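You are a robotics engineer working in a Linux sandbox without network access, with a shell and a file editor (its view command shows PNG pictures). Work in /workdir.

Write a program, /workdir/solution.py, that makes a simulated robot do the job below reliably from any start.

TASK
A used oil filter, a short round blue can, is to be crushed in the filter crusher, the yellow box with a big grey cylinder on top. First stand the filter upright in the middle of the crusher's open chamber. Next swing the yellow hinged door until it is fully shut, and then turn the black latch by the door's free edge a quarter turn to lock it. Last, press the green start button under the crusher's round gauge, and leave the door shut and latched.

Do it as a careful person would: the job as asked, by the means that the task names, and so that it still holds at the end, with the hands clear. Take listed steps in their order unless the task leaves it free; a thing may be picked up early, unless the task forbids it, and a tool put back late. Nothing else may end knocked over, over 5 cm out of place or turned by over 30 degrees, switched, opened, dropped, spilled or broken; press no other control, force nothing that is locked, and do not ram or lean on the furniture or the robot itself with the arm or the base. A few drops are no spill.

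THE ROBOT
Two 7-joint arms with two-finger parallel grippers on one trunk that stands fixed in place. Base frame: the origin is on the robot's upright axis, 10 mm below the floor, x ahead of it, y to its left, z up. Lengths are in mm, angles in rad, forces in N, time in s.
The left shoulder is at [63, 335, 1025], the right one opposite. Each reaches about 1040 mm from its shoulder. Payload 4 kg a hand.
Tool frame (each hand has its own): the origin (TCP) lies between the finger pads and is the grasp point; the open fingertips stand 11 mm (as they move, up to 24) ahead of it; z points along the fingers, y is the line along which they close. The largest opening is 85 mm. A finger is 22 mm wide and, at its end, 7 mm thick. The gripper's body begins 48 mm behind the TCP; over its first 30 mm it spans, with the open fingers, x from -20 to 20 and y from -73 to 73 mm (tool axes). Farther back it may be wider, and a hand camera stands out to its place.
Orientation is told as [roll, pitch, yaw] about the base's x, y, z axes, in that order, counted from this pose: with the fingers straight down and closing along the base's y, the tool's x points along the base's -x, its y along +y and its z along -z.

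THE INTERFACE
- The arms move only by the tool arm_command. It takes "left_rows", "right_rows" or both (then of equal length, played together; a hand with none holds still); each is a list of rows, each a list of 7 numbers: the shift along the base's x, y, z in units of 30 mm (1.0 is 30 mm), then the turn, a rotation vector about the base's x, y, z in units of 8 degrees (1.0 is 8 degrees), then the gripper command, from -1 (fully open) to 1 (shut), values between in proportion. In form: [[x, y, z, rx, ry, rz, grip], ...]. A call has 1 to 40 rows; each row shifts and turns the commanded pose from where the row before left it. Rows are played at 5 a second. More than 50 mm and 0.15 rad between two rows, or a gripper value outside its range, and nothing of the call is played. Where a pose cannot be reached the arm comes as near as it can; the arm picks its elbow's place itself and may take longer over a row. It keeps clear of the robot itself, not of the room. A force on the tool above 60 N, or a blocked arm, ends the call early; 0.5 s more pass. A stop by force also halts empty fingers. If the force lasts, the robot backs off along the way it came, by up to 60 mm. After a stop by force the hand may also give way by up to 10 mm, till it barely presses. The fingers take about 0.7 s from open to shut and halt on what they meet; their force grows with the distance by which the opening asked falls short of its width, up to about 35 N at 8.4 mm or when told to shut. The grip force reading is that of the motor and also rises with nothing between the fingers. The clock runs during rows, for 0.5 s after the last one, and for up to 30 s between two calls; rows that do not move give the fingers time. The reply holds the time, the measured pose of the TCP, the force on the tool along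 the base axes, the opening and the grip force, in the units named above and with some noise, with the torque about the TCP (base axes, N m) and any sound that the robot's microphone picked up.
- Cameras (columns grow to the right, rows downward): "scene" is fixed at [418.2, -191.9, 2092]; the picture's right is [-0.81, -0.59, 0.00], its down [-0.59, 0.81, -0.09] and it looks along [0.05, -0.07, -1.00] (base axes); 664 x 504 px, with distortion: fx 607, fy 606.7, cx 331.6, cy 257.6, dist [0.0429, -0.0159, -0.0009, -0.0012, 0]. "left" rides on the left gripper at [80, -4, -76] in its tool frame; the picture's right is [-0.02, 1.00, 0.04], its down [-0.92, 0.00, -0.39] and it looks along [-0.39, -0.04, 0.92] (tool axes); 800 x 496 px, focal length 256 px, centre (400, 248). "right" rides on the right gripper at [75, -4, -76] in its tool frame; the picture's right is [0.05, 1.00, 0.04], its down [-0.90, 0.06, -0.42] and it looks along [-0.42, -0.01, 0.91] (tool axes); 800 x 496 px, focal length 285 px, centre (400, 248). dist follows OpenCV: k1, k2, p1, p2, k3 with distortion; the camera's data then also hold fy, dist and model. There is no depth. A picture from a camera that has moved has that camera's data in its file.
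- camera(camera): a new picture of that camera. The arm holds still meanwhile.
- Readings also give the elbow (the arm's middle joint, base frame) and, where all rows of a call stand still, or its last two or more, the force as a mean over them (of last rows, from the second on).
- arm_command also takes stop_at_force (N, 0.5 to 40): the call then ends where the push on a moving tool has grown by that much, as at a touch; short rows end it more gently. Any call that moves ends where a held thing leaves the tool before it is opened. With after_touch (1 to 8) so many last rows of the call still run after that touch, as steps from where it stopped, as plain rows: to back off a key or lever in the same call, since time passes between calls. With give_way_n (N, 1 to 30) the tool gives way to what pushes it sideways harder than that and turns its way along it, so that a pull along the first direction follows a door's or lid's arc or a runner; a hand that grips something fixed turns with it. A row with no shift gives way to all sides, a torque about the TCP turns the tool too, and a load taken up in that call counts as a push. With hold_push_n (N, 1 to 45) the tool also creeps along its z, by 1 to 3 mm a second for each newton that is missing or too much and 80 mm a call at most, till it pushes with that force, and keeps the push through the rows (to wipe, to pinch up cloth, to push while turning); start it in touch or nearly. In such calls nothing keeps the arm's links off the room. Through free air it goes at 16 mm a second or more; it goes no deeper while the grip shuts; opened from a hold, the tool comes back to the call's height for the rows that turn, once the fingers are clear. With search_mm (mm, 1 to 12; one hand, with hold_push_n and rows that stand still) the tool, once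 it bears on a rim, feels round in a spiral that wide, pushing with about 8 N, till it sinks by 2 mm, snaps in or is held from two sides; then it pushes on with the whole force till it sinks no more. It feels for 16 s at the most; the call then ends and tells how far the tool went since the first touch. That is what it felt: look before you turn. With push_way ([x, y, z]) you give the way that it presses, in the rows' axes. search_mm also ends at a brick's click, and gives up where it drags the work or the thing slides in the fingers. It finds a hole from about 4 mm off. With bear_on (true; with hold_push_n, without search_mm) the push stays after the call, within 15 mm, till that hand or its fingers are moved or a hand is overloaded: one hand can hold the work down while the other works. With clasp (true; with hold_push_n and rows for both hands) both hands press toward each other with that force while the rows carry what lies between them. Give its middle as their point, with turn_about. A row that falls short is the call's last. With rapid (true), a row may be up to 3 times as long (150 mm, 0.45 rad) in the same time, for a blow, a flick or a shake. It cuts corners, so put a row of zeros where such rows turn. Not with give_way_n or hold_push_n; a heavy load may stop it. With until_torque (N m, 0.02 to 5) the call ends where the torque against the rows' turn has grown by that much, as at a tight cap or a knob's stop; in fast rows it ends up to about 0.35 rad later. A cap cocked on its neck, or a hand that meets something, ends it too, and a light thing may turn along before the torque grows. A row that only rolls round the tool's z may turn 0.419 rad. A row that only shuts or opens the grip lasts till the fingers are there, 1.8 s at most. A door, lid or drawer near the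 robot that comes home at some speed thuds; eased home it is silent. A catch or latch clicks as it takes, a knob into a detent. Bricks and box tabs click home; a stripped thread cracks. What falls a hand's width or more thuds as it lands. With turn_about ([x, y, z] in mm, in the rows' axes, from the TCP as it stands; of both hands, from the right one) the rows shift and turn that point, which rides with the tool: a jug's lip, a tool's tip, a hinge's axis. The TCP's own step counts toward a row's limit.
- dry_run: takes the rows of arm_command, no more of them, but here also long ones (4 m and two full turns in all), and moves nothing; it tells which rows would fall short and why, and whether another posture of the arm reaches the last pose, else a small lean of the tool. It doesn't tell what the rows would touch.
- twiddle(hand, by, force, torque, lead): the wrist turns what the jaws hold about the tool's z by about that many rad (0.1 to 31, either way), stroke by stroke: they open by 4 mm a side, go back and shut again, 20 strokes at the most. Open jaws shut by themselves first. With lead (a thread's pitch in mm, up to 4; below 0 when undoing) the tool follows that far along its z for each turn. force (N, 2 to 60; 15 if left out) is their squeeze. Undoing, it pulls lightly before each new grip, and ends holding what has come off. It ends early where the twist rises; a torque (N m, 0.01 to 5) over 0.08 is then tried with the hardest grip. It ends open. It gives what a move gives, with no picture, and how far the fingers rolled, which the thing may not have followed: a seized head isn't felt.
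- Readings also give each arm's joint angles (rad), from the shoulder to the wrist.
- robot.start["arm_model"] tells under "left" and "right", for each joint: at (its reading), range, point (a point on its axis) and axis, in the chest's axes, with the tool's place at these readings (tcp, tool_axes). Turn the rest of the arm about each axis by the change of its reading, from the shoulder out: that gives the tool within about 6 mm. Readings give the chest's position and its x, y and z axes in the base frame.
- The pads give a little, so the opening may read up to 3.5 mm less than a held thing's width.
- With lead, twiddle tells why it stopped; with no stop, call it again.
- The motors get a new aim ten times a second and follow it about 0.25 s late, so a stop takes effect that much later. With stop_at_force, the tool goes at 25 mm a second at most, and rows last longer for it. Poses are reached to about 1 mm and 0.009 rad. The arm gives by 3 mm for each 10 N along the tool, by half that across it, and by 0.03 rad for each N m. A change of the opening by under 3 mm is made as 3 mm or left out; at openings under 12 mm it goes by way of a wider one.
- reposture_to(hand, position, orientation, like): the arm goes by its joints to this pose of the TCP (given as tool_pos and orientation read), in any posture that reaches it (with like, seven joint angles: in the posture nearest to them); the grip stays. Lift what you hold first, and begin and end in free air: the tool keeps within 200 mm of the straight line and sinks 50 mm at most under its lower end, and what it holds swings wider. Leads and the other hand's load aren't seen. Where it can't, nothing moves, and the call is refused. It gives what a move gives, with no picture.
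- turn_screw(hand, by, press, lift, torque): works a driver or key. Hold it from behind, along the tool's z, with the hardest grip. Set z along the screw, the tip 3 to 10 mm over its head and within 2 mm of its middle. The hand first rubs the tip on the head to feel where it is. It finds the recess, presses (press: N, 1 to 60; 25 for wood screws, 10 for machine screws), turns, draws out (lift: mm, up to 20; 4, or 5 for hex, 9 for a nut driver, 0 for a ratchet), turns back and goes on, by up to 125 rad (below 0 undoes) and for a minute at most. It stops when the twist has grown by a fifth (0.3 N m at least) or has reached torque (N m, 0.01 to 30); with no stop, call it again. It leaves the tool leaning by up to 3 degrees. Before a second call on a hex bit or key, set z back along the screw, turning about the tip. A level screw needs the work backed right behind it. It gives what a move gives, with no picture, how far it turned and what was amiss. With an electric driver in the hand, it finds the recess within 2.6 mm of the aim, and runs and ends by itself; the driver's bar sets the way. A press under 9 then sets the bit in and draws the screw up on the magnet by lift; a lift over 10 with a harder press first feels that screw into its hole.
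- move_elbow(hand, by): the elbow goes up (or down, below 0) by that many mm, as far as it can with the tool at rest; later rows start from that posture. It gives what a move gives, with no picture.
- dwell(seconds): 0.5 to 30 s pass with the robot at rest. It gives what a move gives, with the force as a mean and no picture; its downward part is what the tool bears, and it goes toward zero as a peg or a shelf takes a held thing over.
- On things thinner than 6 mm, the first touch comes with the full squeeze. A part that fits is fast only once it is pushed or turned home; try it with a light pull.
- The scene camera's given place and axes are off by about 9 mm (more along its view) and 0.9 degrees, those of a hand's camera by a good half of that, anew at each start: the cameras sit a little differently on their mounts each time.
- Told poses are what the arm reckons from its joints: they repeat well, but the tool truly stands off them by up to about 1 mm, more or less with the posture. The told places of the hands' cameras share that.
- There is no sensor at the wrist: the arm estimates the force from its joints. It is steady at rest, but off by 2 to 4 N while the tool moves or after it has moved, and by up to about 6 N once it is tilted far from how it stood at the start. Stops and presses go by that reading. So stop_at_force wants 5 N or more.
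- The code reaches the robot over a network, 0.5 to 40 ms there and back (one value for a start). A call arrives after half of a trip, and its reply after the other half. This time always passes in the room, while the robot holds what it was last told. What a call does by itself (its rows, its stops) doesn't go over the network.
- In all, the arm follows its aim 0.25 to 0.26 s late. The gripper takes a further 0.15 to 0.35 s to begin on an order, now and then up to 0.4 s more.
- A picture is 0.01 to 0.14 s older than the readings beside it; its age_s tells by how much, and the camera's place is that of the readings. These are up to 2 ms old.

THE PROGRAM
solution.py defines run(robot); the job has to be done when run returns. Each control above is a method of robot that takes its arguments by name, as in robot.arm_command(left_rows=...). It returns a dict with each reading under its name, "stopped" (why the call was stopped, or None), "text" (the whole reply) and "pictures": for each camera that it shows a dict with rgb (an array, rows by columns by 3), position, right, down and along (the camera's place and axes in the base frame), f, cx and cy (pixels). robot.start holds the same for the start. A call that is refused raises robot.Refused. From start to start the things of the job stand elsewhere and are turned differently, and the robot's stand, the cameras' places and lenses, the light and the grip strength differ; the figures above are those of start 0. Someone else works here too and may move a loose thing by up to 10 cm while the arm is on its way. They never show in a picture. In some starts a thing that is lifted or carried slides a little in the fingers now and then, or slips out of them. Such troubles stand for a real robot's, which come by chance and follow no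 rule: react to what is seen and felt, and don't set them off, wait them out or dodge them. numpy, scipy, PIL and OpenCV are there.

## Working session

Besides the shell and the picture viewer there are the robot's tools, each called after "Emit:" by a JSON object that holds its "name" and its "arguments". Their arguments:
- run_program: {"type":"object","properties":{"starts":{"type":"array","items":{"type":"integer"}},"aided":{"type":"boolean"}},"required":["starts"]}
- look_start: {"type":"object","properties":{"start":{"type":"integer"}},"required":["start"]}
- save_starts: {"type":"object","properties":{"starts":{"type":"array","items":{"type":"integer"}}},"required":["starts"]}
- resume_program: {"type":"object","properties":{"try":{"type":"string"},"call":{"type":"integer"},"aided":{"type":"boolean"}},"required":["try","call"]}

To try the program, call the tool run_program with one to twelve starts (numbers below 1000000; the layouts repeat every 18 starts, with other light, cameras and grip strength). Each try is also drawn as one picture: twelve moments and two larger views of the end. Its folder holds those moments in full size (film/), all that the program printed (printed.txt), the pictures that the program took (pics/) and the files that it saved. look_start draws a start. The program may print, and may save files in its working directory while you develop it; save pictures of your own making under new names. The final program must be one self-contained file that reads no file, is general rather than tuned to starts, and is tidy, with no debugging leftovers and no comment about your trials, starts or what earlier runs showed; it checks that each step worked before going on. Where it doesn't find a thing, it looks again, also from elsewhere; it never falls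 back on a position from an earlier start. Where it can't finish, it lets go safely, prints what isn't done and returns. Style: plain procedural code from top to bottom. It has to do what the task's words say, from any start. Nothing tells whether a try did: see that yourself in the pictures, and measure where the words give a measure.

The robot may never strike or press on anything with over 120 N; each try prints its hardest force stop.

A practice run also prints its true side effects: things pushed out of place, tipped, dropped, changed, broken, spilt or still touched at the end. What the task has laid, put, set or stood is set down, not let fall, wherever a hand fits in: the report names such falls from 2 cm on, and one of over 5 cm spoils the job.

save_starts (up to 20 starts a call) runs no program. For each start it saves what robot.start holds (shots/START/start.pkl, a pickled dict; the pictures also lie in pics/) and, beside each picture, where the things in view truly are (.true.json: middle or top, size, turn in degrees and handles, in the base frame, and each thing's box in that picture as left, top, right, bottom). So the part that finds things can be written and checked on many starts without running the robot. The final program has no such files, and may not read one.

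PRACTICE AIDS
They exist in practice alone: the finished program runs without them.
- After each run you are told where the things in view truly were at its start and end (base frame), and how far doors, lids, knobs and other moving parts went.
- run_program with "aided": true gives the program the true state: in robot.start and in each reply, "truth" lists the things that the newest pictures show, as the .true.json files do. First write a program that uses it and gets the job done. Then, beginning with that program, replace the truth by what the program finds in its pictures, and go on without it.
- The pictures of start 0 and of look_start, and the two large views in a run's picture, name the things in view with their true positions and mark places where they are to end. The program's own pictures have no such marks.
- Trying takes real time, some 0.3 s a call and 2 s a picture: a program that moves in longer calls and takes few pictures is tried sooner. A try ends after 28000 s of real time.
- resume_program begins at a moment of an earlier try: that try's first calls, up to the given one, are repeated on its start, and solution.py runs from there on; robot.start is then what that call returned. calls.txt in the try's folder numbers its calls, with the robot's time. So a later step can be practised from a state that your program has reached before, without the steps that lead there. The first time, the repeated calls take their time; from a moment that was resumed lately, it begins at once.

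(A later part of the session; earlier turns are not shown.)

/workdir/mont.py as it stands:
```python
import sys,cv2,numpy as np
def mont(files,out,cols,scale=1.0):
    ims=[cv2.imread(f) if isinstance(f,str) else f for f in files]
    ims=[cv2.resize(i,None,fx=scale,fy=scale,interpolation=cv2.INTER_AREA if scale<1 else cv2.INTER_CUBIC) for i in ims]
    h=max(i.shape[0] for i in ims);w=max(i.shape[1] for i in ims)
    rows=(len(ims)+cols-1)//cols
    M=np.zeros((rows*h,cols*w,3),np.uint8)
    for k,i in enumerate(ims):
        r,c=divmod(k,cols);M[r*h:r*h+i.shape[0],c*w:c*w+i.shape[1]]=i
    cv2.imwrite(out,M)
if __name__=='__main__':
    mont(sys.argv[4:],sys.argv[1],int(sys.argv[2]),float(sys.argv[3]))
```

View /workdir/pics/m1.png

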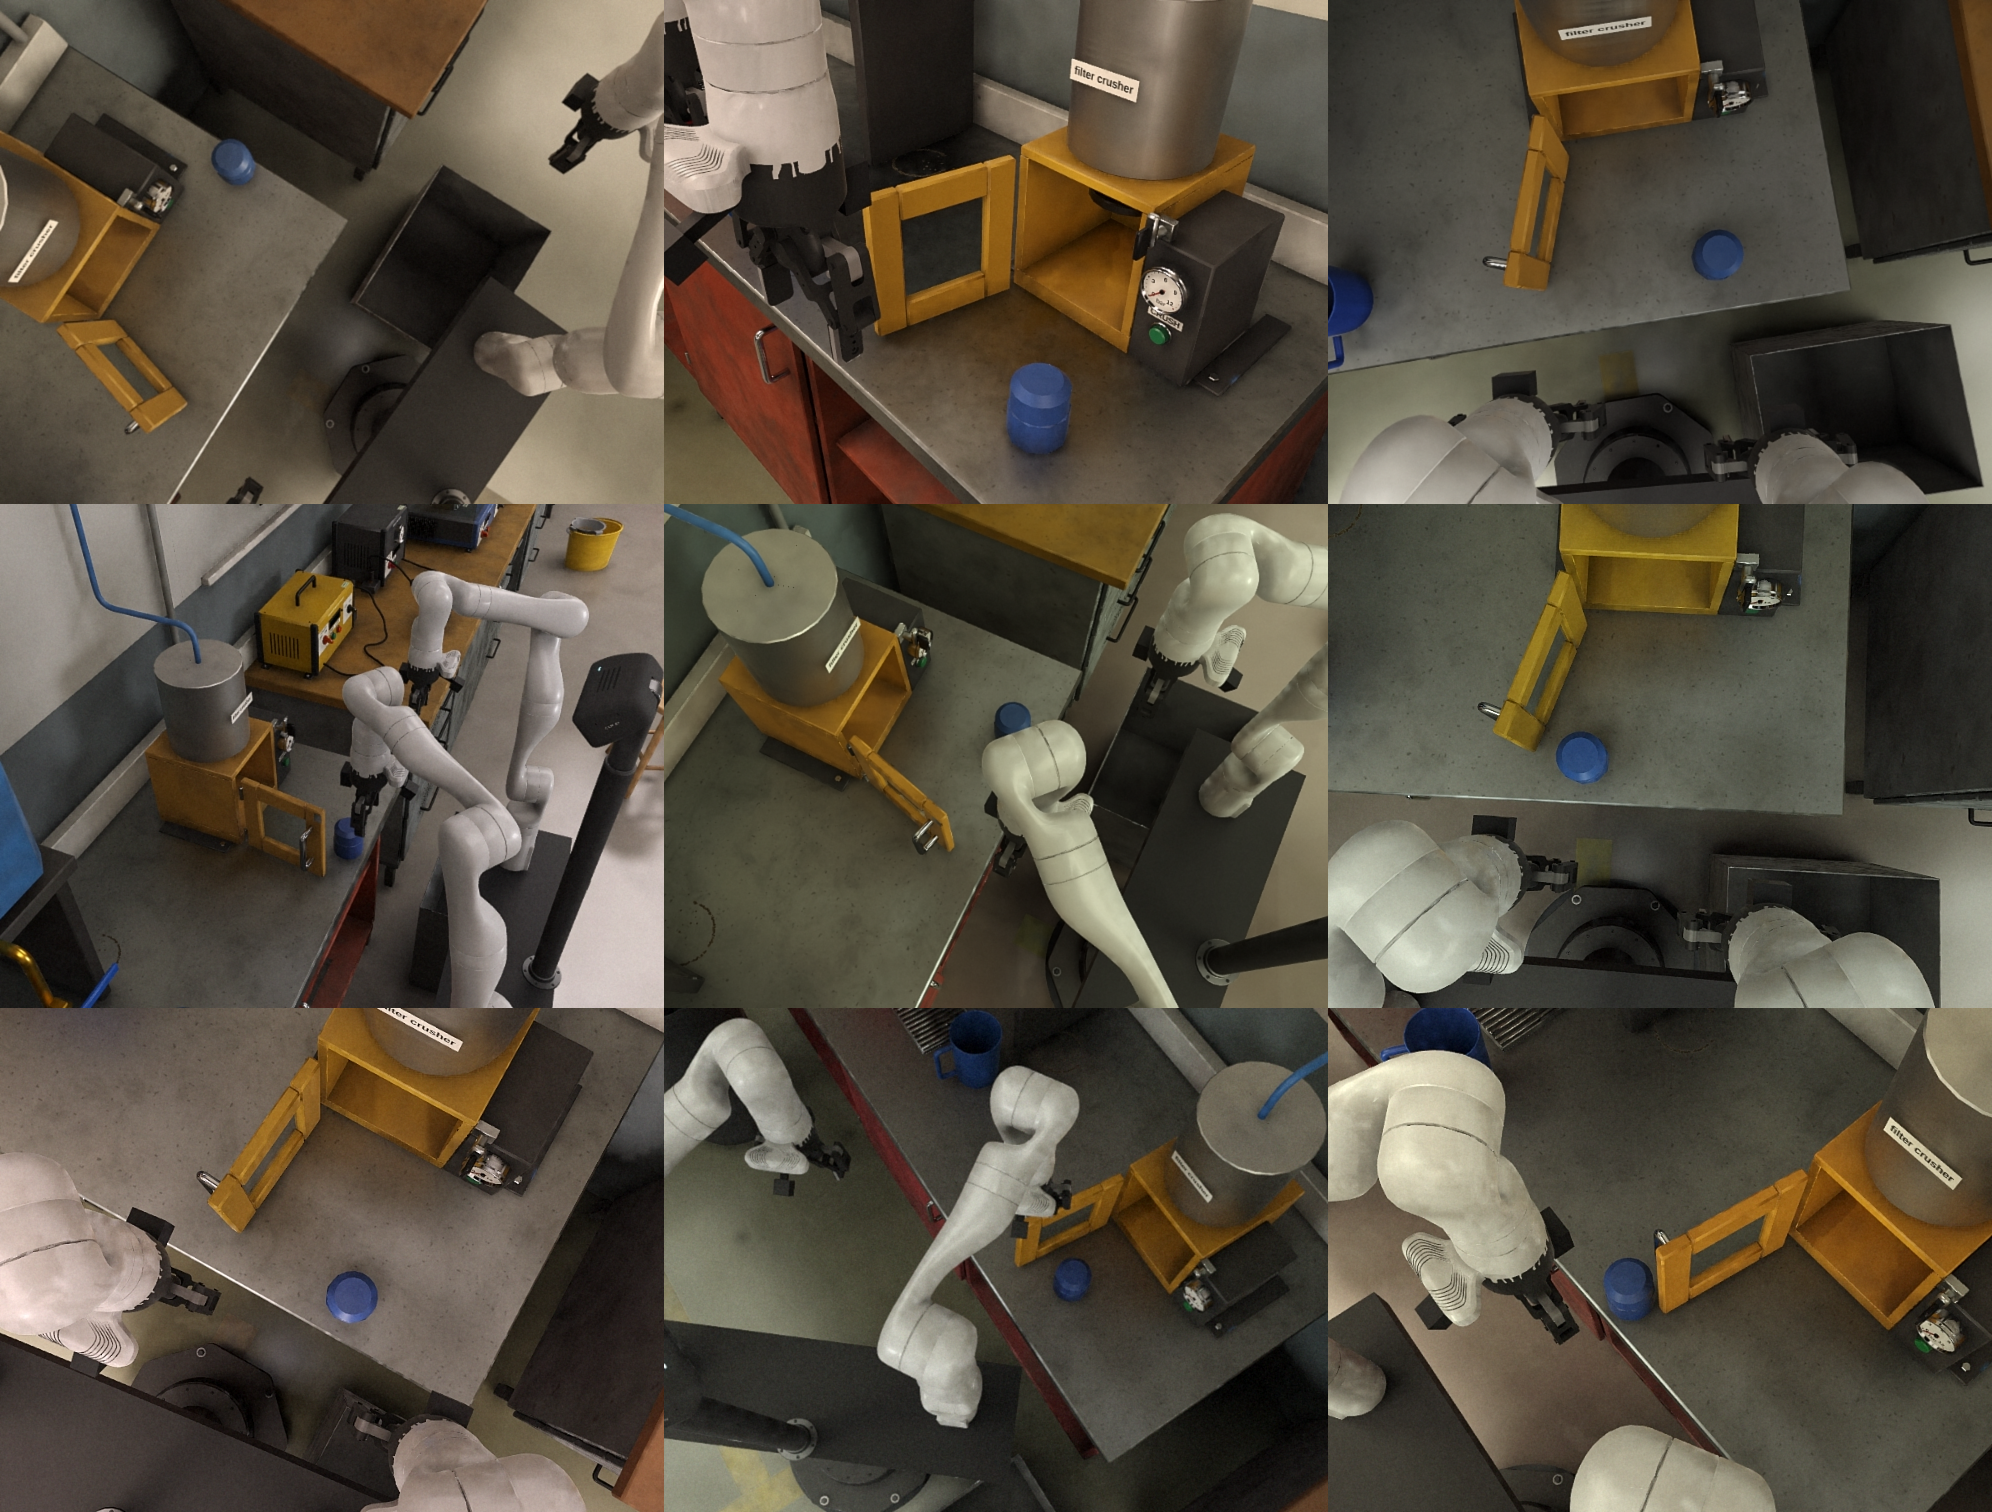

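View /workdir/pics/m2.png

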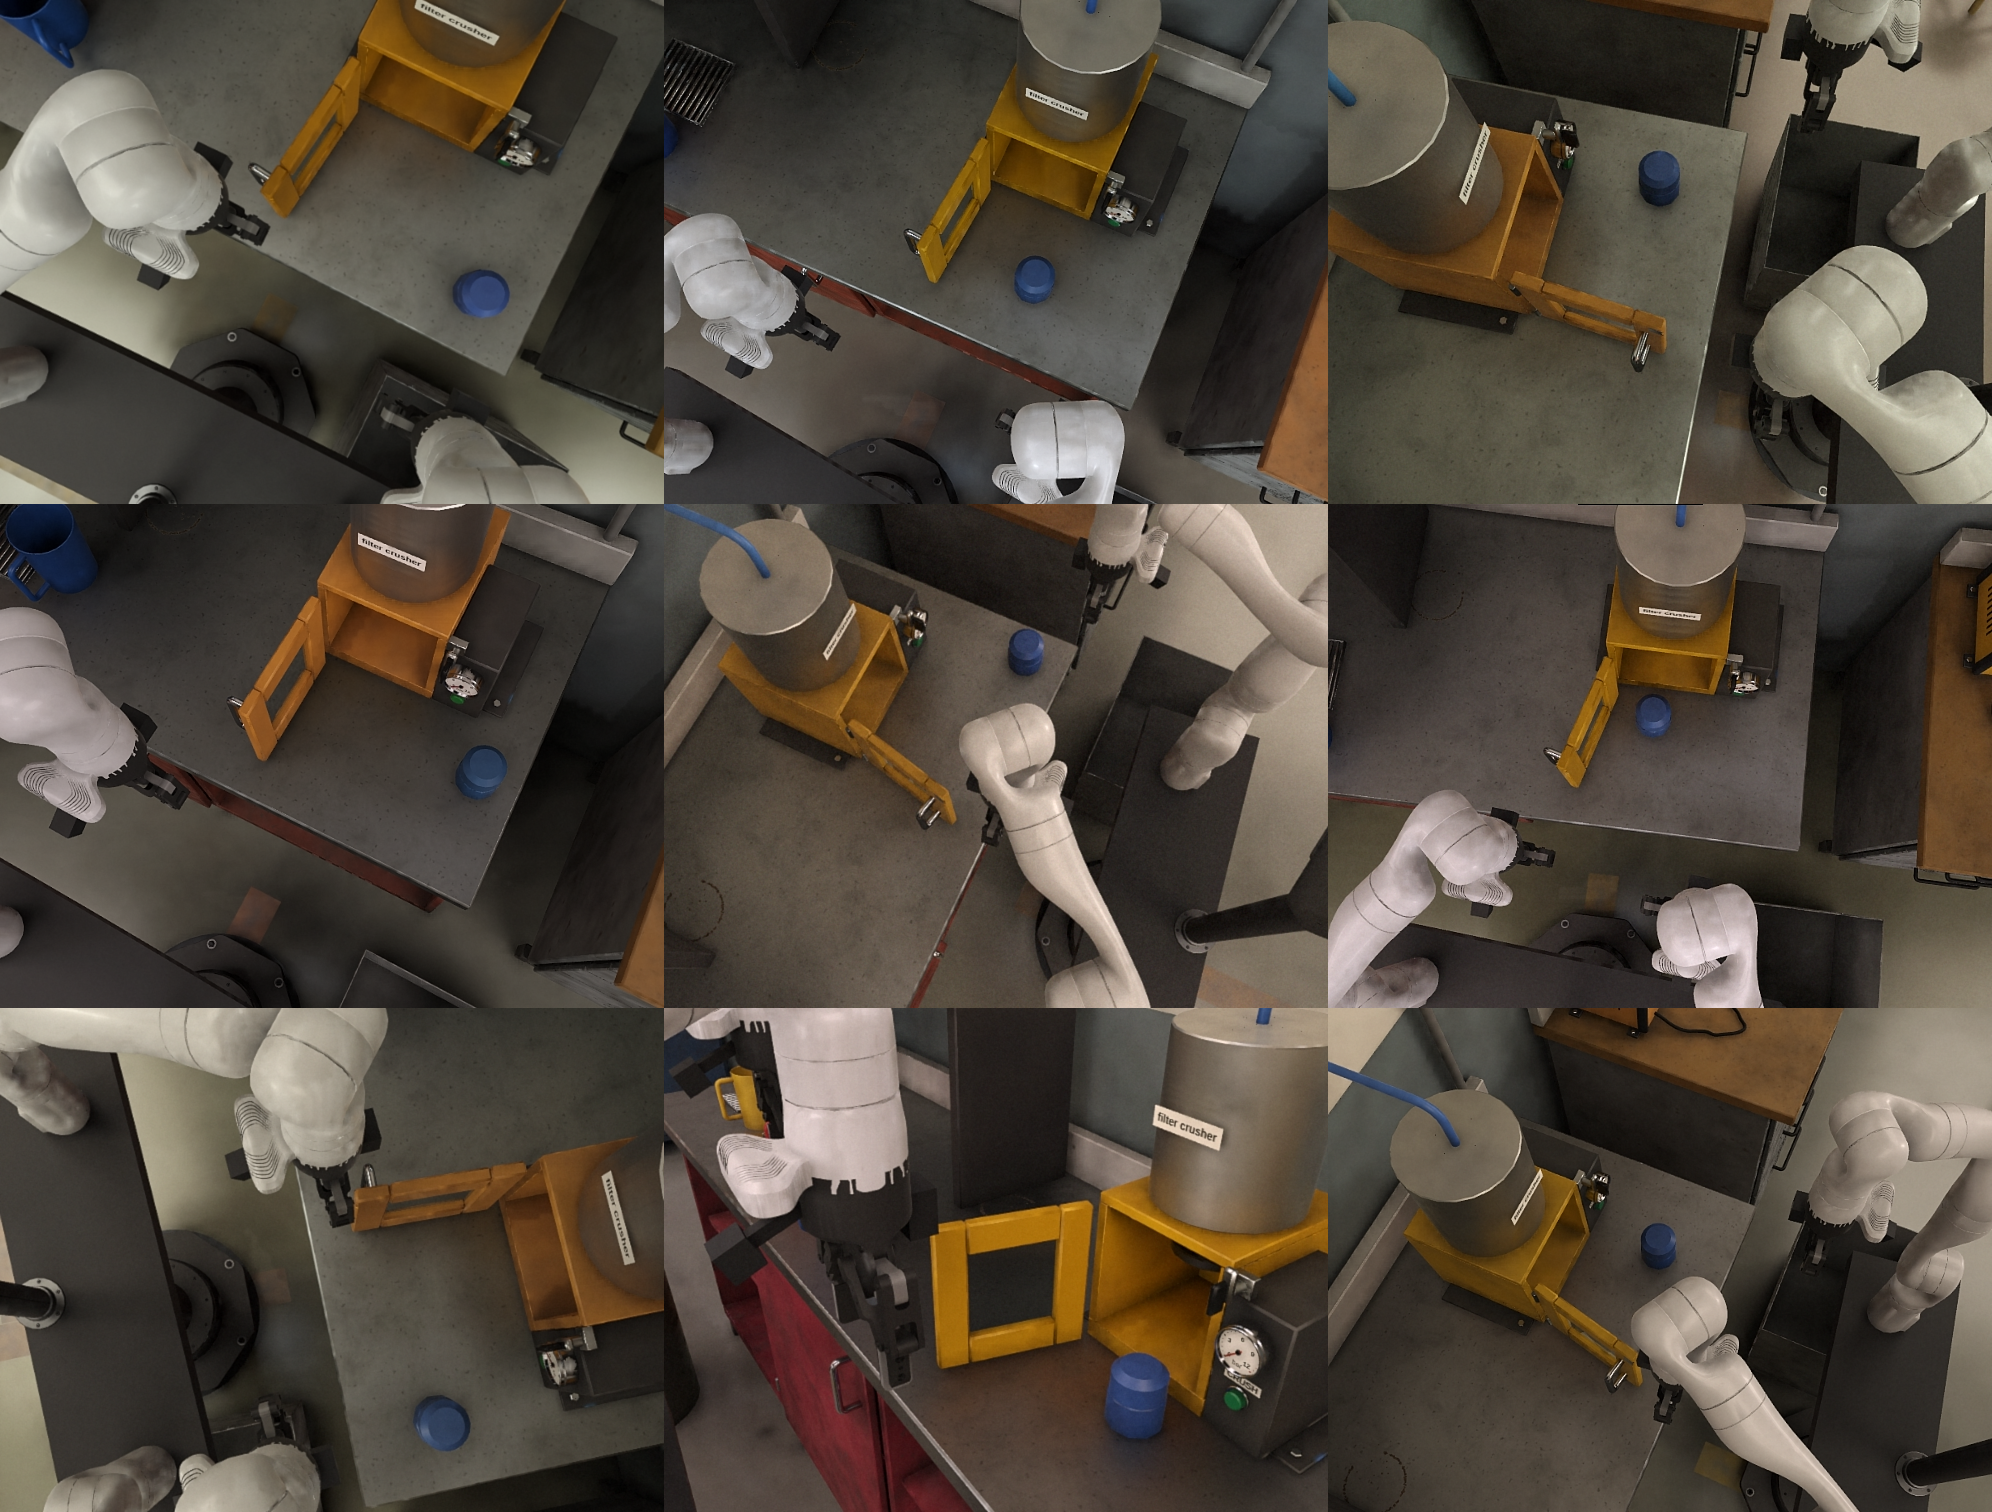

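```bash
cd /workdir; cat > tab.py <<'E'
import json,glob,pickle,sys,numpy as np
def truth(s):
    T={}
    for f in glob.glob(f'shots/{s}/pics/*.true.json'):
        for t in json.load(open(f))['things']: T[t['name']]=t
    return T
if __name__=='__main__':
  for s in sorted(int(p.split('/')[1]) for p in glob.glob('shots/*')):
    T=truth(s); d=pickle.load(open(f'shots/{s}/start.pkl','rb'))
    f=T['used oil filter'];c=T['filter crusher chamber'];D=T['filter crusher door'];L=T['filter crusher door latch'];B=T['filter crusher start button']
    a=np.radians(c['yaw']+90);R=np.array([[np.cos(a),np.sin(a),0],[-np.sin(a),np.cos(a),0],[0,0,1]]);o=np.array(c['top'])
    l=lambda p:np.round(R@(np.array(p)-o)).astype(int).tolist()
    print(s,'F',f['centre'],f['size'],f['foot_top_z'],'C',c['top'],c['yaw']+90,'door',D['now'],'latch',L['now'], len(T))
    print('    piv',l(D['pivot']),'hnd',l(D['handles'][0]),'Lp',l(L['pivot']),'Lc',l(L['centre']),'Lh',l(L['handles'][0]),'B',l(B['handles'][0]),'F',l(f['centre']),'| L',d['left_tool_pos'],'R',d['right_tool_pos'])
E
python3 tab.py
python3 - <<'E'
import pickle,numpy as np
for s in range(18):
    d=pickle.load(open(f'/workdir/shots/{s}/start.pkl','rb'))
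    print(s,d['left_joint angles'],d['right_joint angles'],[ (k,v['rgb'].shape[:2],v['f'],v.get('dist') is not None, v.get('model')) for k,v in d['pictures'].items()], d['pictures']['right']['position']-d['right_tool_pos'],d['pictures']['right']['along'])
E
```

```text
0 F [729.0, -311.0, 915.0] [75.0, 75.0, 50.0] [890.0, 940.0] C [891.0, -10.0, 920.0] 4.0 door 105.6 latch 90.0 5
    piv [-141, 110, -20] hnd [-316, 199, 92] Lp [-146, -127, 186] Lc [-154, -128, 191] Lh [-164, -128, 186] B [-132, -155, 40] F [-183, -289, -5] | L [354.7, 124.1, 1216.0] R [275.8, -606.2, 1237.2]
1 F [577.0, -226.0, 897.0] [75.0, 75.0, 50.0] [872.0, 922.0] C [890.0, -115.0, 902.0] -1.0 door 102.4 latch 90.0 6
    piv [-141, 111, -20] hnd [-320, 189, 92] Lp [-147, -127, 186] Lc [-156, -127, 191] Lh [-165, -127, 186] B [-133, -154, 40] F [-311, -116, -5] | L [366.3, 85.7, 1197.8] R [317.5, -203.6, 1197.7]
2 F [546.0, -187.0, 912.0] [75.0, 75.0, 50.0] [887.0, 937.0] C [880.0, -48.0, 917.0] 4.0 door 108.2 latch 90.0 6
    piv [-142, 108, -20] hnd [-313, 204, 92] Lp [-146, -128, 186] Lc [-154, -129, 191] Lh [-163, -129, 186] B [-131, -156, 40] F [-343, -115, -5] | L [373.5, 44.0, 1243.8] R [319.7, -198.7, 1212.6]
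3 F [461.0, -95.0, 903.0] [75.0, 75.0, 50.0] [878.0, 928.0] C [840.0, -128.0, 908.0] -2.0 door 97.1 latch 90.0 7
    piv [-140, 111, -20] hnd [-325, 175, 92] Lp [-148, -126, 186] Lc [-156, -127, 191] Lh [-166, -126, 186] B [-134, -154, 40] F [-380, 20, -5] | L [368.2, 78.6, 1203.9] R [354.5, -292.3, 1204.1]
4 F [514.0, -207.0, 900.0] [75.0, 75.0, 50.0] [875.0, 925.0] C [866.0, -82.0, 905.0] 1.0 door 105.2 latch 90.0 6
    piv [-141, 110, -20] hnd [-317, 198, 93] Lp [-147, -126, 186] Lc [-155, -126, 191] Lh [-165, -127, 186] B [-133, -155, 40] F [-354, -119, -5] | L [371.0, 62.5, 1221.2] R [288.5, -240.9, 1232.8]
5 F [510.0, 38.0, 906.0] [75.0, 75.0, 50.0] [881.0, 931.0] C [875.0, -35.0, 911.0] 2.0 door 108.7 latch 90.0 6
    piv [-141, 110, -20] hnd [-310, 209, 92] Lp [-148, -127, 186] Lc [-157, -127, 191] Lh [-166, -126, 186] B [-133, -154, 40] F [-362, 86, -5] | L [368.7, 74.5, 1206.8] R [332.8, -175.9, 1241.3]
6 F [450.0, -216.0, 915.0] [75.0, 75.0, 50.0] [890.0, 940.0] C [822.0, -174.0, 920.0] -6.0 door 95.0 latch 90.0 7
    piv [-140, 111, -20] hnd [-327, 169, 92] Lp [-149, -126, 186] Lc [-157, -126, 191] Lh [-167, -126, 186] B [-135, -154, 40] F [-366, -81, -5] | L [375.7, -12.1, 1215.8] R [327.7, -321.2, 1215.6]
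7 F [326.0, -541.0, 896.0] [75.0, 75.0, 50.0] [871.0, 921.0] C [496.0, -774.0, 901.0] -50.0 door 95.6 latch 90.0 8
    piv [-141, 108, -20] hnd [-330, 164, 93] Lp [-146, -128, 186] Lc [-155, -129, 192] Lh [-164, -129, 186] B [-133, -156, 40] F [-288, 20, -5] | L [371.8, -55.1, 1198.1] R [338.3, -424.8, 1234.2]
8 F [490.0, 138.0, 901.0] [75.0, 75.0, 50.0] [876.0, 926.0] C [881.0, -25.0, 906.0] 3.0 door 100.0 latch 90.0 7
    piv [-142, 110, -20] hnd [-325, 179, 92] Lp [-146, -128, 186] Lc [-155, -128, 191] Lh [-164, -128, 186] B [-132, -155, 40] F [-382, 183, -5] | L [361.5, 103.4, 1201.3] R [338.7, -163.6, 1201.4]
9 F [536.0, -337.0, 912.0] [75.0, 75.0, 50.0] [887.0, 937.0] C [870.0, -126.0, 917.0] -1.0 door 96.7 latch 90.0 7
    piv [-141, 110, -20] hnd [-327, 171, 93] Lp [-148, -127, 186] Lc [-156, -127, 191] Lh [-166, -127, 186] B [-133, -155, 40] F [-330, -217, -5] | L [458.4, 34.8, 1213.1] R [349.3, -298.4, 1213.3]
10 F [645.0, -119.0, 900.0] [75.0, 75.0, 50.0] [875.0, 925.0] C [924.0, -33.0, 905.0] 5.0 door 94.4 latch 90.0 6
    piv [-142, 110, -20] hnd [-330, 162, 92] Lp [-148, -128, 186] Lc [-156, -128, 191] Lh [-165, -127, 186] B [-133, -155, 40] F [-285, -61, -5] | L [355.6, 123.1, 1200.6] R [377.1, -263.4, 1200.7]
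11 F [561.0, -274.0, 895.0] [75.0, 75.0, 50.0] [870.0, 920.0] C [855.0, -116.0, 900.0] -2.0 door 95.9 latch 90.0 7
    piv [-141, 111, -20] hnd [-327, 171, 93] Lp [-148, -126, 186] Lc [-157, -127, 191] Lh [-166, -126, 186] B [-134, -155, 40] F [-288, -168, -5] | L [369.1, 72.2, 1196.0] R [360.9, -285.8, 1216.8]
12 F [686.0, -309.0, 905.0] [75.0, 75.0, 50.0] [880.0, 930.0] C [899.0, -59.0, 910.0] 2.0 door 92.2 latch 90.0 5
    piv [-141, 110, -20] hnd [-332, 157, 92] Lp [-147, -127, 186] Lc [-156, -127, 191] Lh [-165, -127, 186] B [-132, -154, 40] F [-222, -242, -5] | L [371.2, 61.0, 1235.2] R [261.3, -616.9, 1238.3]
13 F [461.0, -413.0, 901.0] [75.0, 75.0, 50.0] [876.0, 926.0] C [821.0, -211.0, 906.0] -6.0 door 103.0 latch 90.0 7
    piv [-141, 110, -20] hnd [-320, 191, 92] Lp [-147, -127, 186] Lc [-155, -127, 191] Lh [-165, -127, 186] B [-132, -156, 40] F [-337, -239, -5] | L [375.8, -23.3, 1202.1] R [343.6, -421.0, 1201.8]
14 F [692.0, -58.0, 911.0] [75.0, 75.0, 50.0] [886.0, 936.0] C [885.0, -56.0, 916.0] 5.0 door 105.2 latch 90.0 5
    piv [-140, 111, -20] hnd [-315, 200, 92] Lp [-148, -127, 186] Lc [-157, -126, 191] Lh [-166, -126, 186] B [-134, -154, 40] F [-192, 15, -5] | L [362.0, 102.3, 1211.8] R [327.1, -187.6, 1233.4]
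15 F [540.0, -358.0, 897.0] [75.0, 75.0, 50.0] [872.0, 922.0] C [846.0, -165.0, 902.0] -4.0 door 91.8 latch 90.0 8
    piv [-142, 109, -20] hnd [-333, 154, 92] Lp [-146, -128, 186] Lc [-156, -127, 191] Lh [-164, -128, 186] B [-132, -156, 40] F [-292, -214, -5] | L [459.5, -15.6, 1198.4] R [337.8, -311.2, 1197.5]
16 F [692.0, -107.0, 913.0] [75.0, 75.0, 50.0] [888.0, 938.0] C [879.0, -29.0, 918.0] 5.0 door 106.1 latch 90.0 5
    piv [-140, 111, -20] hnd [-313, 203, 93] Lp [-148, -126, 186] Lc [-157, -126, 191] Lh [-166, -126, 186] B [-134, -154, 40] F [-193, -61, -5] | L [361.0, 106.8, 1244.9] R [329.6, -182.1, 1214.1]
17 F [585.0, -265.0, 909.0] [75.0, 75.0, 50.0] [884.0, 934.0] C [874.0, -171.0, 914.0] -7.0 door 102.4 latch 90.0 6
    piv [-141, 110, -20] hnd [-321, 188, 92] Lp [-147, -128, 186] Lc [-155, -128, 191] Lh [-165, -128, 186] B [-132, -155, 40] F [-275, -129, -5] | L [457.3, 50.3, 1210.0] R [307.9, -216.1, 1240.2]
0 [0.56, 0.136, -0.058, 1.166, 0.009, 1.84, 2.525] [-0.679, 0.122, 0.288, 1.114, -0.037, 1.908, -2.19] [('scene', (504, 664), 607.0, True, 'radial'), ('right', (496, 800), 284.8, False, None), ('left', (496, 800), 255.6, False, None)] [-75.   -4.   75.2] [ 0.422  -0.0157 -0.9064]
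1 [0.674, 0.204, 0.007, 1.14, -0.002, 1.798, 2.473] [0.543, -0.054, 0.084, 1.426, 0.003, 1.77, 2.681] [('scene', (504, 664), 680.7, True, 'radial'), ('right', (496, 800), 265.8, False, None), ('left', (496, 800), 269.8, False, None)] [-76.8   4.5  79.6] [ 0.4747 -0.0381 -0.8794]
2 [0.723, 0.337, -0.024, 0.803, 0.009, 2.002, 2.398] [1.716, -0.138, 1.07, 1.382, 0.124, 1.826, 2.524] [('scene', (504, 664), 667.3, True, 'radial'), ('right', (496, 800), 314.2, False, None), ('left', (496, 800), 293.7, False, None)] [-82.7  -3.   77.8] [ 0.4306  0.0591 -0.9006]
3 [0.611, 0.227, -0.101, 1.094, 0.023, 1.822, 2.438] [1.787, -0.311, 1.203, 1.401, 0.298, 1.843, 2.62] [('scene', (504, 664), 673.9, True, 'radial'), ('right', (496, 800), 293.0, False, None), ('left', (496, 800), 284.5, False, None)] [-81.8  -0.6  75. ] [ 0.4853 -0.058  -0.8725]
4 [0.67, 0.272, -0.058, 0.974, 0.017, 1.895, 2.421] [1.197, -0.187, 0.618, 1.389, 0.113, 1.902, 2.592] [('scene', (504, 664), 673.9, True, 'radial'), ('right', (496, 800), 310.2, False, None), ('left', (496, 800), 308.0, False, None)] [-81.5  -5.9  76.1] [ 0.3749  0.0579 -0.9252]
5 [0.593, 0.239, -0.138, 1.07, 0.033, 1.834, 2.423] [0.504, 0.042, -0.007, 1.187, 0.0, 1.913, 2.63] [('scene', (504, 664), 680.7, True, 'radial'), ('right', (496, 800), 281.0, False, None), ('left', (496, 800), 320.9, False, None)] [-84.3  -3.6  77.6] [ 0.4729  0.0661 -0.8787]
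6 [0.915, 0.424, 0.192, 0.768, -0.084, 1.955, 2.374] [1.717, -0.424, 1.004, 1.419, 0.38, 1.937, 2.529] [('scene', (504, 664), 680.7, True, 'radial'), ('right', (496, 800), 277.8, False, None), ('left', (496, 800), 264.1, False, None)] [-81.7  -6.7  74.3] [ 0.4058 -0.0324 -0.9134]
7 [0.911, 0.499, 0.059, 0.702, -0.031, 1.939, 2.271] [-0.024, -0.021, 0.302, 1.274, 0.005, 1.887, -2.813] [('scene', (504, 664), 673.9, True, 'radial'), ('right', (496, 800), 303.0, False, None), ('left', (496, 800), 277.4, False, None)] [-83.7   4.9  76.2] [ 0.4606 -0.049  -0.8863]
8 [0.438, 0.182, -0.269, 1.164, 0.049, 1.801, 2.454] [0.524, 0.042, -0.01, 1.319, 0.0, 1.782, 2.608] [('scene', (504, 664), 694.4, True, 'radial'), ('right', (496, 800), 299.3, False, None), ('left', (496, 800), 256.0, False, None)] [-82.4   0.3  76.5] [ 0.3478 -0.0265 -0.9372]
9 [0.583, 0.532, -0.147, 0.6, 0.082, 2.012, 2.468] [1.742, -0.307, 1.166, 1.381, 0.297, 1.873, 2.639] [('scene', (504, 664), 640.1, True, 'radial'), ('right', (496, 800), 304.5, False, None), ('left', (496, 800), 260.6, False, None)] [-76.6  -4.6  79.4] [ 0.3632 -0.0626 -0.9296]
10 [0.532, 0.129, -0.091, 1.223, 0.012, 1.785, 2.52] [2.044, -0.295, 1.417, 1.351, 0.302, 1.826, 2.583] [('scene', (504, 664), 708.3, True, 'radial'), ('right', (496, 800), 270.6, False, None), ('left', (496, 800), 317.7, False, None)] [-78.3   2.1  77.6] [ 0.4441  0.0268 -0.8956]
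11 [0.571, 0.239, -0.173, 1.107, 0.042, 1.801, 2.412] [-1.075, 0.305, -1.7, 1.285, 0.321, 1.881, 2.609] [('scene', (504, 664), 597.1, True, 'radial'), ('right', (496, 800), 277.4, False, None), ('left', (496, 800), 258.0, False, None)] [-81.4   0.6  76.9] [ 0.456   0.0494 -0.8886]
12 [0.702, 0.288, -0.012, 0.902, 0.003, 1.951, 2.429] [-0.609, 0.126, 0.442, 1.11, -0.058, 1.915, -2.115] [('scene', (504, 664), 687.5, True, 'radial'), ('right', (496, 800), 275.2, False, None), ('left', (496, 800), 295.4, False, None)] [-74.8  -5.2  77.2] [ 0.4328  0.0394 -0.9006]
13 [0.789, 0.438, -0.108, 0.792, 0.049, 1.911, 2.271] [-0.164, -0.026, 0.145, 1.386, 0.003, 1.782, -2.831] [('scene', (504, 664), 687.5, True, 'radial'), ('right', (496, 800), 313.7, False, None), ('left', (496, 800), 288.8, False, None)] [-76.4   5.1  73.6] [ 0.381   0.0283 -0.9242]
14 [0.613, 0.18, -0.038, 1.126, 0.007, 1.836, 2.492] [0.545, 0.007, 0.058, 1.25, 0.002, 1.885, 2.653] [('scene', (504, 664), 667.3, True, 'radial'), ('right', (496, 800), 265.8, False, None), ('left', (496, 800), 289.2, False, None)] [-83.5   0.7  75. ] [ 0.3561 -0.0547 -0.9328]
15 [0.674, 0.635, -0.134, 0.464, 0.089, 2.042, 2.4] [1.435, -0.248, 1.026, 1.466, 0.218, 1.801, 2.773] [('scene', (504, 664), 687.5, True, 'radial'), ('right', (496, 800), 257.6, False, None), ('left', (496, 800), 295.0, False, None)] [-83.5   5.2  76.8] [ 0.3669 -0.0135 -0.9302]
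16 [0.541, 0.204, -0.134, 0.988, 0.03, 1.953, 2.48] [0.569, 0.005, 0.072, 1.316, 0.0, 1.822, 2.644] [('scene', (504, 664), 687.5, True, 'radial'), ('right', (496, 800), 302.2, False, None), ('left', (496, 800), 255.4, False, None)] [-84.5   6.3  78.7] [ 0.3951  0.0626 -0.9165]
17 [0.562, 0.489, -0.12, 0.684, 0.061, 1.969, 2.498] [1.56, -0.15, 0.925, 1.311, 0.127, 1.918, 2.546] [('scene', (504, 664), 673.9, True, 'radial'), ('right', (496, 800), 265.2, False, None), ('left', (496, 800), 284.9, False, None)] [-76.6   1.2  77.1] [ 0.414  -0.0633 -0.9081]
```

```bash
cd /workdir; python3 - <<'E'
import cv2
from mont import mont
a=cv2.imread('shots/1/pics/000_scene.png')[120:470,180:640]
b=cv2.imread('shots/16/pics/000_scene.png')[140:490,204:664]
mont([a,b],'pics/m1.png',2,2.1)
E
```

```text
(no output)
```

View /workdir/pics/m1.png

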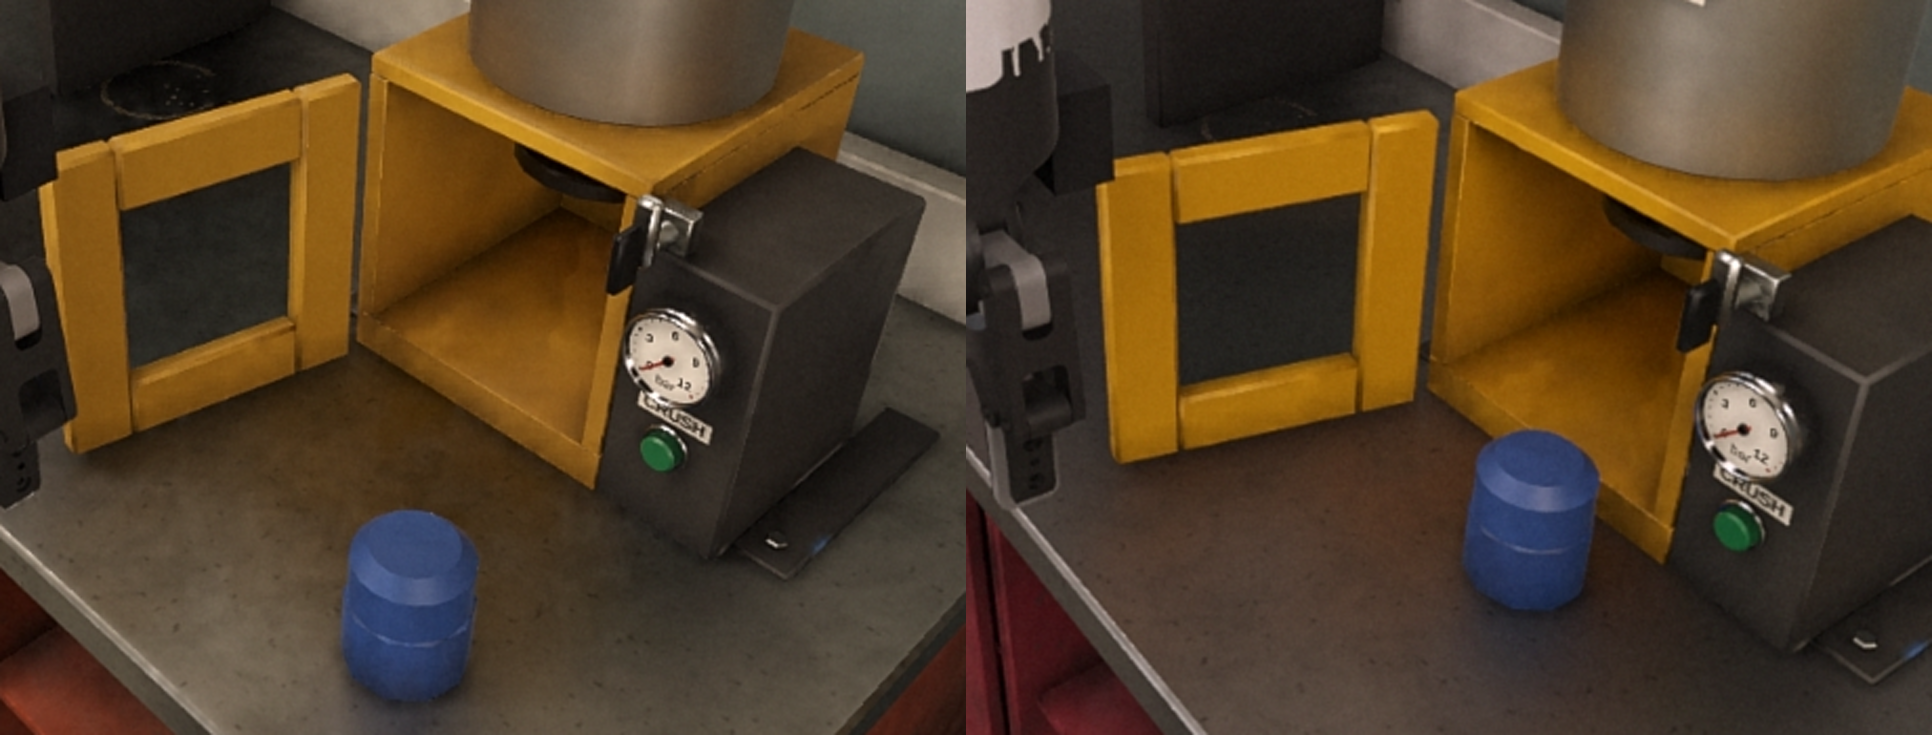

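Emit:
{"name": "save_starts", "arguments": {"starts": [18,19,20,21,22,23,24,25,26,27,28,29,30,31,32,33,34,35,43,44]}}

```text
shots/18: start.pkl, pics/000_scene.true.json, pics/000_right.true.json, pics/000_left.true.json
shots/19: start.pkl, pics/000_scene.true.json, pics/000_right.true.json, pics/000_left.true.json
shots/20: start.pkl, pics/000_scene.true.json, pics/000_right.true.json, pics/000_left.true.json
shots/21: start.pkl, pics/000_scene.true.json, pics/000_right.true.json, pics/000_left.true.json
shots/22: start.pkl, pics/000_scene.true.json, pics/000_right.true.json, pics/000_left.true.json
shots/23: start.pkl, pics/000_scene.true.json, pics/000_right.true.json, pics/000_left.true.json
shots/24: start.pkl, pics/000_scene.true.json, pics/000_right.true.json, pics/000_left.true.json
shots/25: start.pkl, pics/000_scene.true.json, pics/000_right.true.json, pics/000_left.true.json
shots/26: start.pkl, pics/000_scene.true.json, pics/000_right.true.json, pics/000_left.true.json
shots/27: start.pkl, pics/000_scene.true.json, pics/000_right.true.json, pics/000_left.true.json
shots/28: start.pkl, pics/000_scene.true.json, pics/000_right.true.json, pics/000_left.true.json
shots/29: start.pkl, pics/000_scene.true.json, pics/000_right.true.json, pics/000_left.true.json
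shots/30: start.pkl, pics/000_scene.true.json, pics/000_right.true.json, pics/000_left.true.json
shots/31: start.pkl, pics/000_scene.true.json, pics/000_right.true.json, pics/000_left.true.json
shots/32: start.pkl, pics/000_scene.true.json, pics/000_right.true.json, pics/000_left.true.json
shots/33: start.pkl, pics/000_scene.true.json, pics/000_right.true.json, pics/000_left.true.json
shots/34: start.pkl, pics/000_scene.true.json, pics/000_right.true.json, pics/000_left.true.json
shots/35: start.pkl, pics/000_scene.true.json, pics/000_right.true.json, pics/000_left.true.json
shots/43: start.pkl, pics/000_scene.true.json, pics/000_right.true.json, pics/000_left.true.json
shots/44: start.pkl, pics/000_scene.true.json, pics/000_right.true.json, pics/000_left.true.json
```

```bash
cd /workdir; python3 tab.py | tail -n 40; python3 - <<'E'
from tab import truth
for s in (3,7,8,15):
    for k,v in truth(s).items():
        if 'crusher' not in k: print(s,v)
E
```

```text
18 F [729.0, -311.0, 915.0] [75.0, 75.0, 50.0] [890.0, 940.0] C [891.0, -10.0, 920.0] 4.0 door 105.6 latch 90.0 5
    piv [-141, 110, -20] hnd [-316, 199, 92] Lp [-146, -127, 186] Lc [-154, -128, 191] Lh [-164, -127, 186] B [-132, -155, 40] F [-183, -289, -5] | L [371.7, 58.2, 1215.8] R [312.3, -210.6, 1215.9]
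19 F [577.0, -226.0, 897.0] [75.0, 75.0, 50.0] [872.0, 922.0] C [890.0, -115.0, 902.0] -1.0 door 102.4 latch 90.0 7
    piv [-141, 111, -20] hnd [-320, 189, 92] Lp [-147, -127, 186] Lc [-156, -127, 191] Lh [-165, -127, 186] B [-133, -154, 40] F [-311, -116, -5] | L [457.0, 52.7, 1198.2] R [289.5, -240.7, 1249.4]
20 F [546.0, -187.0, 912.0] [75.0, 75.0, 50.0] [887.0, 937.0] C [880.0, -48.0, 917.0] 4.0 door 108.2 latch 90.0 6
    piv [-142, 108, -20] hnd [-313, 204, 92] Lp [-146, -128, 186] Lc [-154, -129, 191] Lh [-163, -129, 186] B [-131, -156, 40] F [-343, -115, -5] | L [365.2, 90.9, 1236.4] R [315.7, -203.4, 1213.0]
21 F [461.0, -95.0, 903.0] [75.0, 75.0, 50.0] [878.0, 928.0] C [840.0, -128.0, 908.0] -2.0 door 97.1 latch 90.0 8
    piv [-140, 111, -20] hnd [-325, 175, 92] Lp [-148, -126, 186] Lc [-156, -127, 191] Lh [-166, -126, 186] B [-134, -154, 40] F [-380, 20, -5] | L [459.2, 24.2, 1203.7] R [378.8, -261.2, 1203.7]
22 F [514.0, -207.0, 900.0] [75.0, 75.0, 50.0] [875.0, 925.0] C [866.0, -82.0, 905.0] 1.0 door 105.2 latch 90.0 7
    piv [-141, 110, -20] hnd [-317, 198, 93] Lp [-147, -126, 186] Lc [-155, -126, 191] Lh [-165, -127, 186] B [-133, -155, 40] F [-354, -119, -5] | L [366.1, 84.8, 1200.7] R [346.0, -302.9, 1237.5]
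23 F [510.0, 38.0, 906.0] [75.0, 75.0, 50.0] [881.0, 931.0] C [875.0, -35.0, 911.0] 2.0 door 108.7 latch 90.0 6
    piv [-141, 110, -20] hnd [-310, 209, 92] Lp [-148, -127, 186] Lc [-157, -127, 191] Lh [-166, -126, 186] B [-133, -154, 40] F [-362, 86, -5] | L [369.4, 68.6, 1206.0] R [329.9, -180.0, 1226.8]
24 F [450.0, -216.0, 915.0] [75.0, 75.0, 50.0] [890.0, 940.0] C [822.0, -174.0, 920.0] -6.0 door 95.0 latch 90.0 7
    piv [-140, 111, -20] hnd [-327, 169, 92] Lp [-149, -126, 186] Lc [-157, -126, 191] Lh [-167, -126, 186] B [-135, -154, 40] F [-366, -81, -5] | L [376.3, -3.1, 1235.8] R [335.1, -314.4, 1215.6]
25 F [326.0, -541.0, 896.0] [75.0, 75.0, 50.0] [871.0, 921.0] C [495.0, -774.0, 901.0] -50.0 door 95.6 latch 90.0 6
    piv [-141, 109, -20] hnd [-329, 165, 93] Lp [-146, -128, 186] Lc [-154, -128, 192] Lh [-163, -128, 186] B [-131, -156, 40] F [-287, 20, -5] | L [370.0, -69.1, 1197.4] R [308.6, -340.5, 1224.7]
26 F [490.0, 138.0, 901.0] [75.0, 75.0, 50.0] [876.0, 926.0] C [881.0, -25.0, 906.0] 3.0 door 100.0 latch 90.0 7
    piv [-142, 110, -20] hnd [-325, 179, 92] Lp [-146, -128, 186] Lc [-155, -128, 191] Lh [-164, -128, 186] B [-132, -155, 40] F [-382, 183, -5] | L [352.7, 130.8, 1201.4] R [339.1, -163.2, 1201.5]
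27 F [536.0, -337.0, 912.0] [75.0, 75.0, 50.0] [887.0, 937.0] C [870.0, -126.0, 917.0] -1.0 door 96.7 latch 90.0 8
    piv [-141, 110, -20] hnd [-327, 171, 93] Lp [-148, -127, 186] Lc [-156, -127, 191] Lh [-166, -127, 186] B [-133, -155, 40] F [-330, -217, -5] | L [459.4, 12.1, 1212.1] R [344.4, -304.6, 1213.4]
28 F [645.0, -119.0, 900.0] [75.0, 75.0, 50.0] [875.0, 925.0] C [924.0, -33.0, 905.0] 5.0 door 94.4 latch 90.0 6
    piv [-142, 110, -20] hnd [-330, 162, 92] Lp [-148, -128, 186] Lc [-156, -128, 191] Lh [-165, -127, 186] B [-133, -155, 40] F [-285, -61, -5] | L [359.8, 108.3, 1201.4] R [371.6, -270.8, 1201.2]
29 F [561.0, -274.0, 895.0] [75.0, 75.0, 50.0] [870.0, 920.0] C [855.0, -116.0, 900.0] -2.0 door 95.9 latch 90.0 8
    piv [-141, 111, -20] hnd [-327, 171, 93] Lp [-148, -126, 186] Lc [-157, -127, 191] Lh [-166, -126, 186] B [-134, -155, 40] F [-288, -168, -5] | L [458.6, 30.4, 1195.9] R [341.3, -307.8, 1196.9]
30 F [686.0, -309.0, 905.0] [75.0, 75.0, 50.0] [880.0, 930.0] C [899.0, -59.0, 910.0] 2.0 door 92.2 latch 90.0 5
    piv [-141, 110, -20] hnd [-332, 157, 92] Lp [-147, -127, 186] Lc [-156, -127, 191] Lh [-165, -126, 186] B [-132, -154, 40] F [-222, -242, -5] | L [368.4, 76.0, 1205.6] R [261.9, -616.5, 1230.6]
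31 F [461.0, -413.0, 901.0] [75.0, 75.0, 50.0] [876.0, 926.0] C [821.0, -211.0, 906.0] -6.0 door 103.0 latch 90.0 7
    piv [-141, 110, -20] hnd [-320, 191, 92] Lp [-147, -127, 186] Lc [-155, -127, 191] Lh [-165, -127, 186] B [-132, -156, 40] F [-337, -239, -5] | L [373.5, -34.1, 1201.7] R [339.7, -310.0, 1201.7]
32 F [692.0, -59.0, 911.0] [75.0, 75.0, 50.0] [886.0, 936.0] C [885.0, -56.0, 916.0] 5.0 door 105.2 latch 90.0 6
    piv [-140, 111, -20] hnd [-315, 199, 92] Lp [-148, -127, 186] Lc [-157, -127, 191] Lh [-166, -126, 186] B [-134, -155, 40] F [-193, 14, -5] | L [372.8, 52.3, 1211.6] R [309.8, -214.6, 1234.1]
33 F [540.0, -358.0, 897.0] [75.0, 75.0, 50.0] [872.0, 922.0] C [846.0, -165.0, 902.0] -4.0 door 91.8 latch 90.0 8
    piv [-142, 109, -20] hnd [-333, 154, 92] Lp [-146, -128, 186] Lc [-156, -127, 191] Lh [-164, -128, 186] B [-132, -156, 40] F [-292, -214, -5] | L [459.0, -21.9, 1197.5] R [351.2, -296.7, 1198.2]
34 F [692.0, -107.0, 913.0] [75.0, 75.0, 50.0] [888.0, 938.0] C [879.0, -29.0, 918.0] 5.0 door 106.1 latch 90.0 6
    piv [-140, 111, -20] hnd [-313, 203, 93] Lp [-148, -126, 186] Lc [-157, -126, 191] Lh [-166, -126, 186] B [-134, -154, 40] F [-193, -61, -5] | L [361.1, 106.0, 1214.6] R [336.9, -168.5, 1214.4]
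35 F [585.0, -265.0, 909.0] [75.0, 75.0, 50.0] [884.0, 934.0] C [874.0, -171.0, 914.0] -7.0 door 102.4 latch 90.0 6
    piv [-141, 110, -20] hnd [-321, 187, 92] Lp [-147, -128, 186] Lc [-155, -128, 191] Lh [-165, -128, 186] B [-132, -155, 40] F [-275, -129, -5] | L [457.4, 51.9, 1209.2] R [294.0, -234.5, 1242.9]
43 F [326.0, -541.0, 896.0] [75.0, 75.0, 50.0] [871.0, 921.0] C [495.0, -774.0, 901.0] -50.0 door 95.6 latch 90.0 8
    piv [-141, 109, -20] hnd [-329, 165, 93] Lp [-146, -128, 186] Lc [-154, -128, 192] Lh [-163, -128, 186] B [-131, -156, 40] F [-287, 20, -5] | L [372.5, -52.0, 1198.4] R [352.0, -413.9, 1197.4]
44 F [490.0, 138.0, 901.0] [75.0, 75.0, 50.0] [876.0, 926.0] C [881.0, -25.0, 906.0] 3.0 door 100.0 latch 90.0 6
    piv [-143, 109, -20] hnd [-325, 179, 92] Lp [-146, -129, 186] Lc [-155, -128, 191] Lh [-164, -129, 186] B [-132, -156, 40] F [-382, 183, -5] | L [358.7, 111.8, 1201.8] R [330.4, -180.7, 1228.0]
3 {'name': 'used oil filter', 'centre': [461.0, -95.0, 903.0], 'size': [75.0, 75.0, 50.0], 'yaw': 78.0, 'tilt': 0, 'foot_top_z': [878.0, 928.0], 'box': [234, 184, 295, 238]}
3 {'name': 'filter dome', 'centre': [461.0, -95.0, 942.0], 'moves': 'slides', 'axis': [0.0, 0.0, -1.0], 'now': 0.0, 'shut_open': [0.0, 38.0], 'box': [218, 198, 286, 258]}
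7 {'name': 'used oil filter', 'centre': [326.0, -541.0, 896.0], 'size': [75.0, 75.0, 50.0], 'yaw': -124.0, 'tilt': 0, 'foot_top_z': [871.0, 921.0], 'box': [0, 63, 25, 119]}
7 {'name': 'filter dome', 'centre': [326.0, -541.0, 936.0], 'moves': 'slides', 'axis': [0.0, 0.0, -1.0], 'now': 0.0, 'shut_open': [0.0, 38.0]}
8 {'name': 'used oil filter', 'centre': [490.0, 138.0, 901.0], 'size': [75.0, 75.0, 50.0], 'yaw': -132.0, 'tilt': 0, 'foot_top_z': [876.0, 926.0], 'box': [388, 216, 437, 252]}
8 {'name': 'filter dome', 'centre': [490.0, 138.0, 940.0], 'moves': 'slides', 'axis': [0.0, 0.0, -1.0], 'now': 0.0, 'shut_open': [0.0, 38.0], 'box': [388, 229, 437, 281]}
15 {'name': 'used oil filter', 'centre': [540.0, -358.0, 897.0], 'size': [75.0, 75.0, 50.0], 'yaw': 152.0, 'tilt': 0, 'foot_top_z': [872.0, 922.0], 'box': [152, 211, 217, 267]}
15 {'name': 'filter dome', 'centre': [540.0, -358.0, 936.0], 'moves': 'slides', 'axis': [0.0, 0.0, -1.0], 'now': 0.0, 'shut_open': [0.0, 38.0], 'box': [125, 220, 195, 277]}
```

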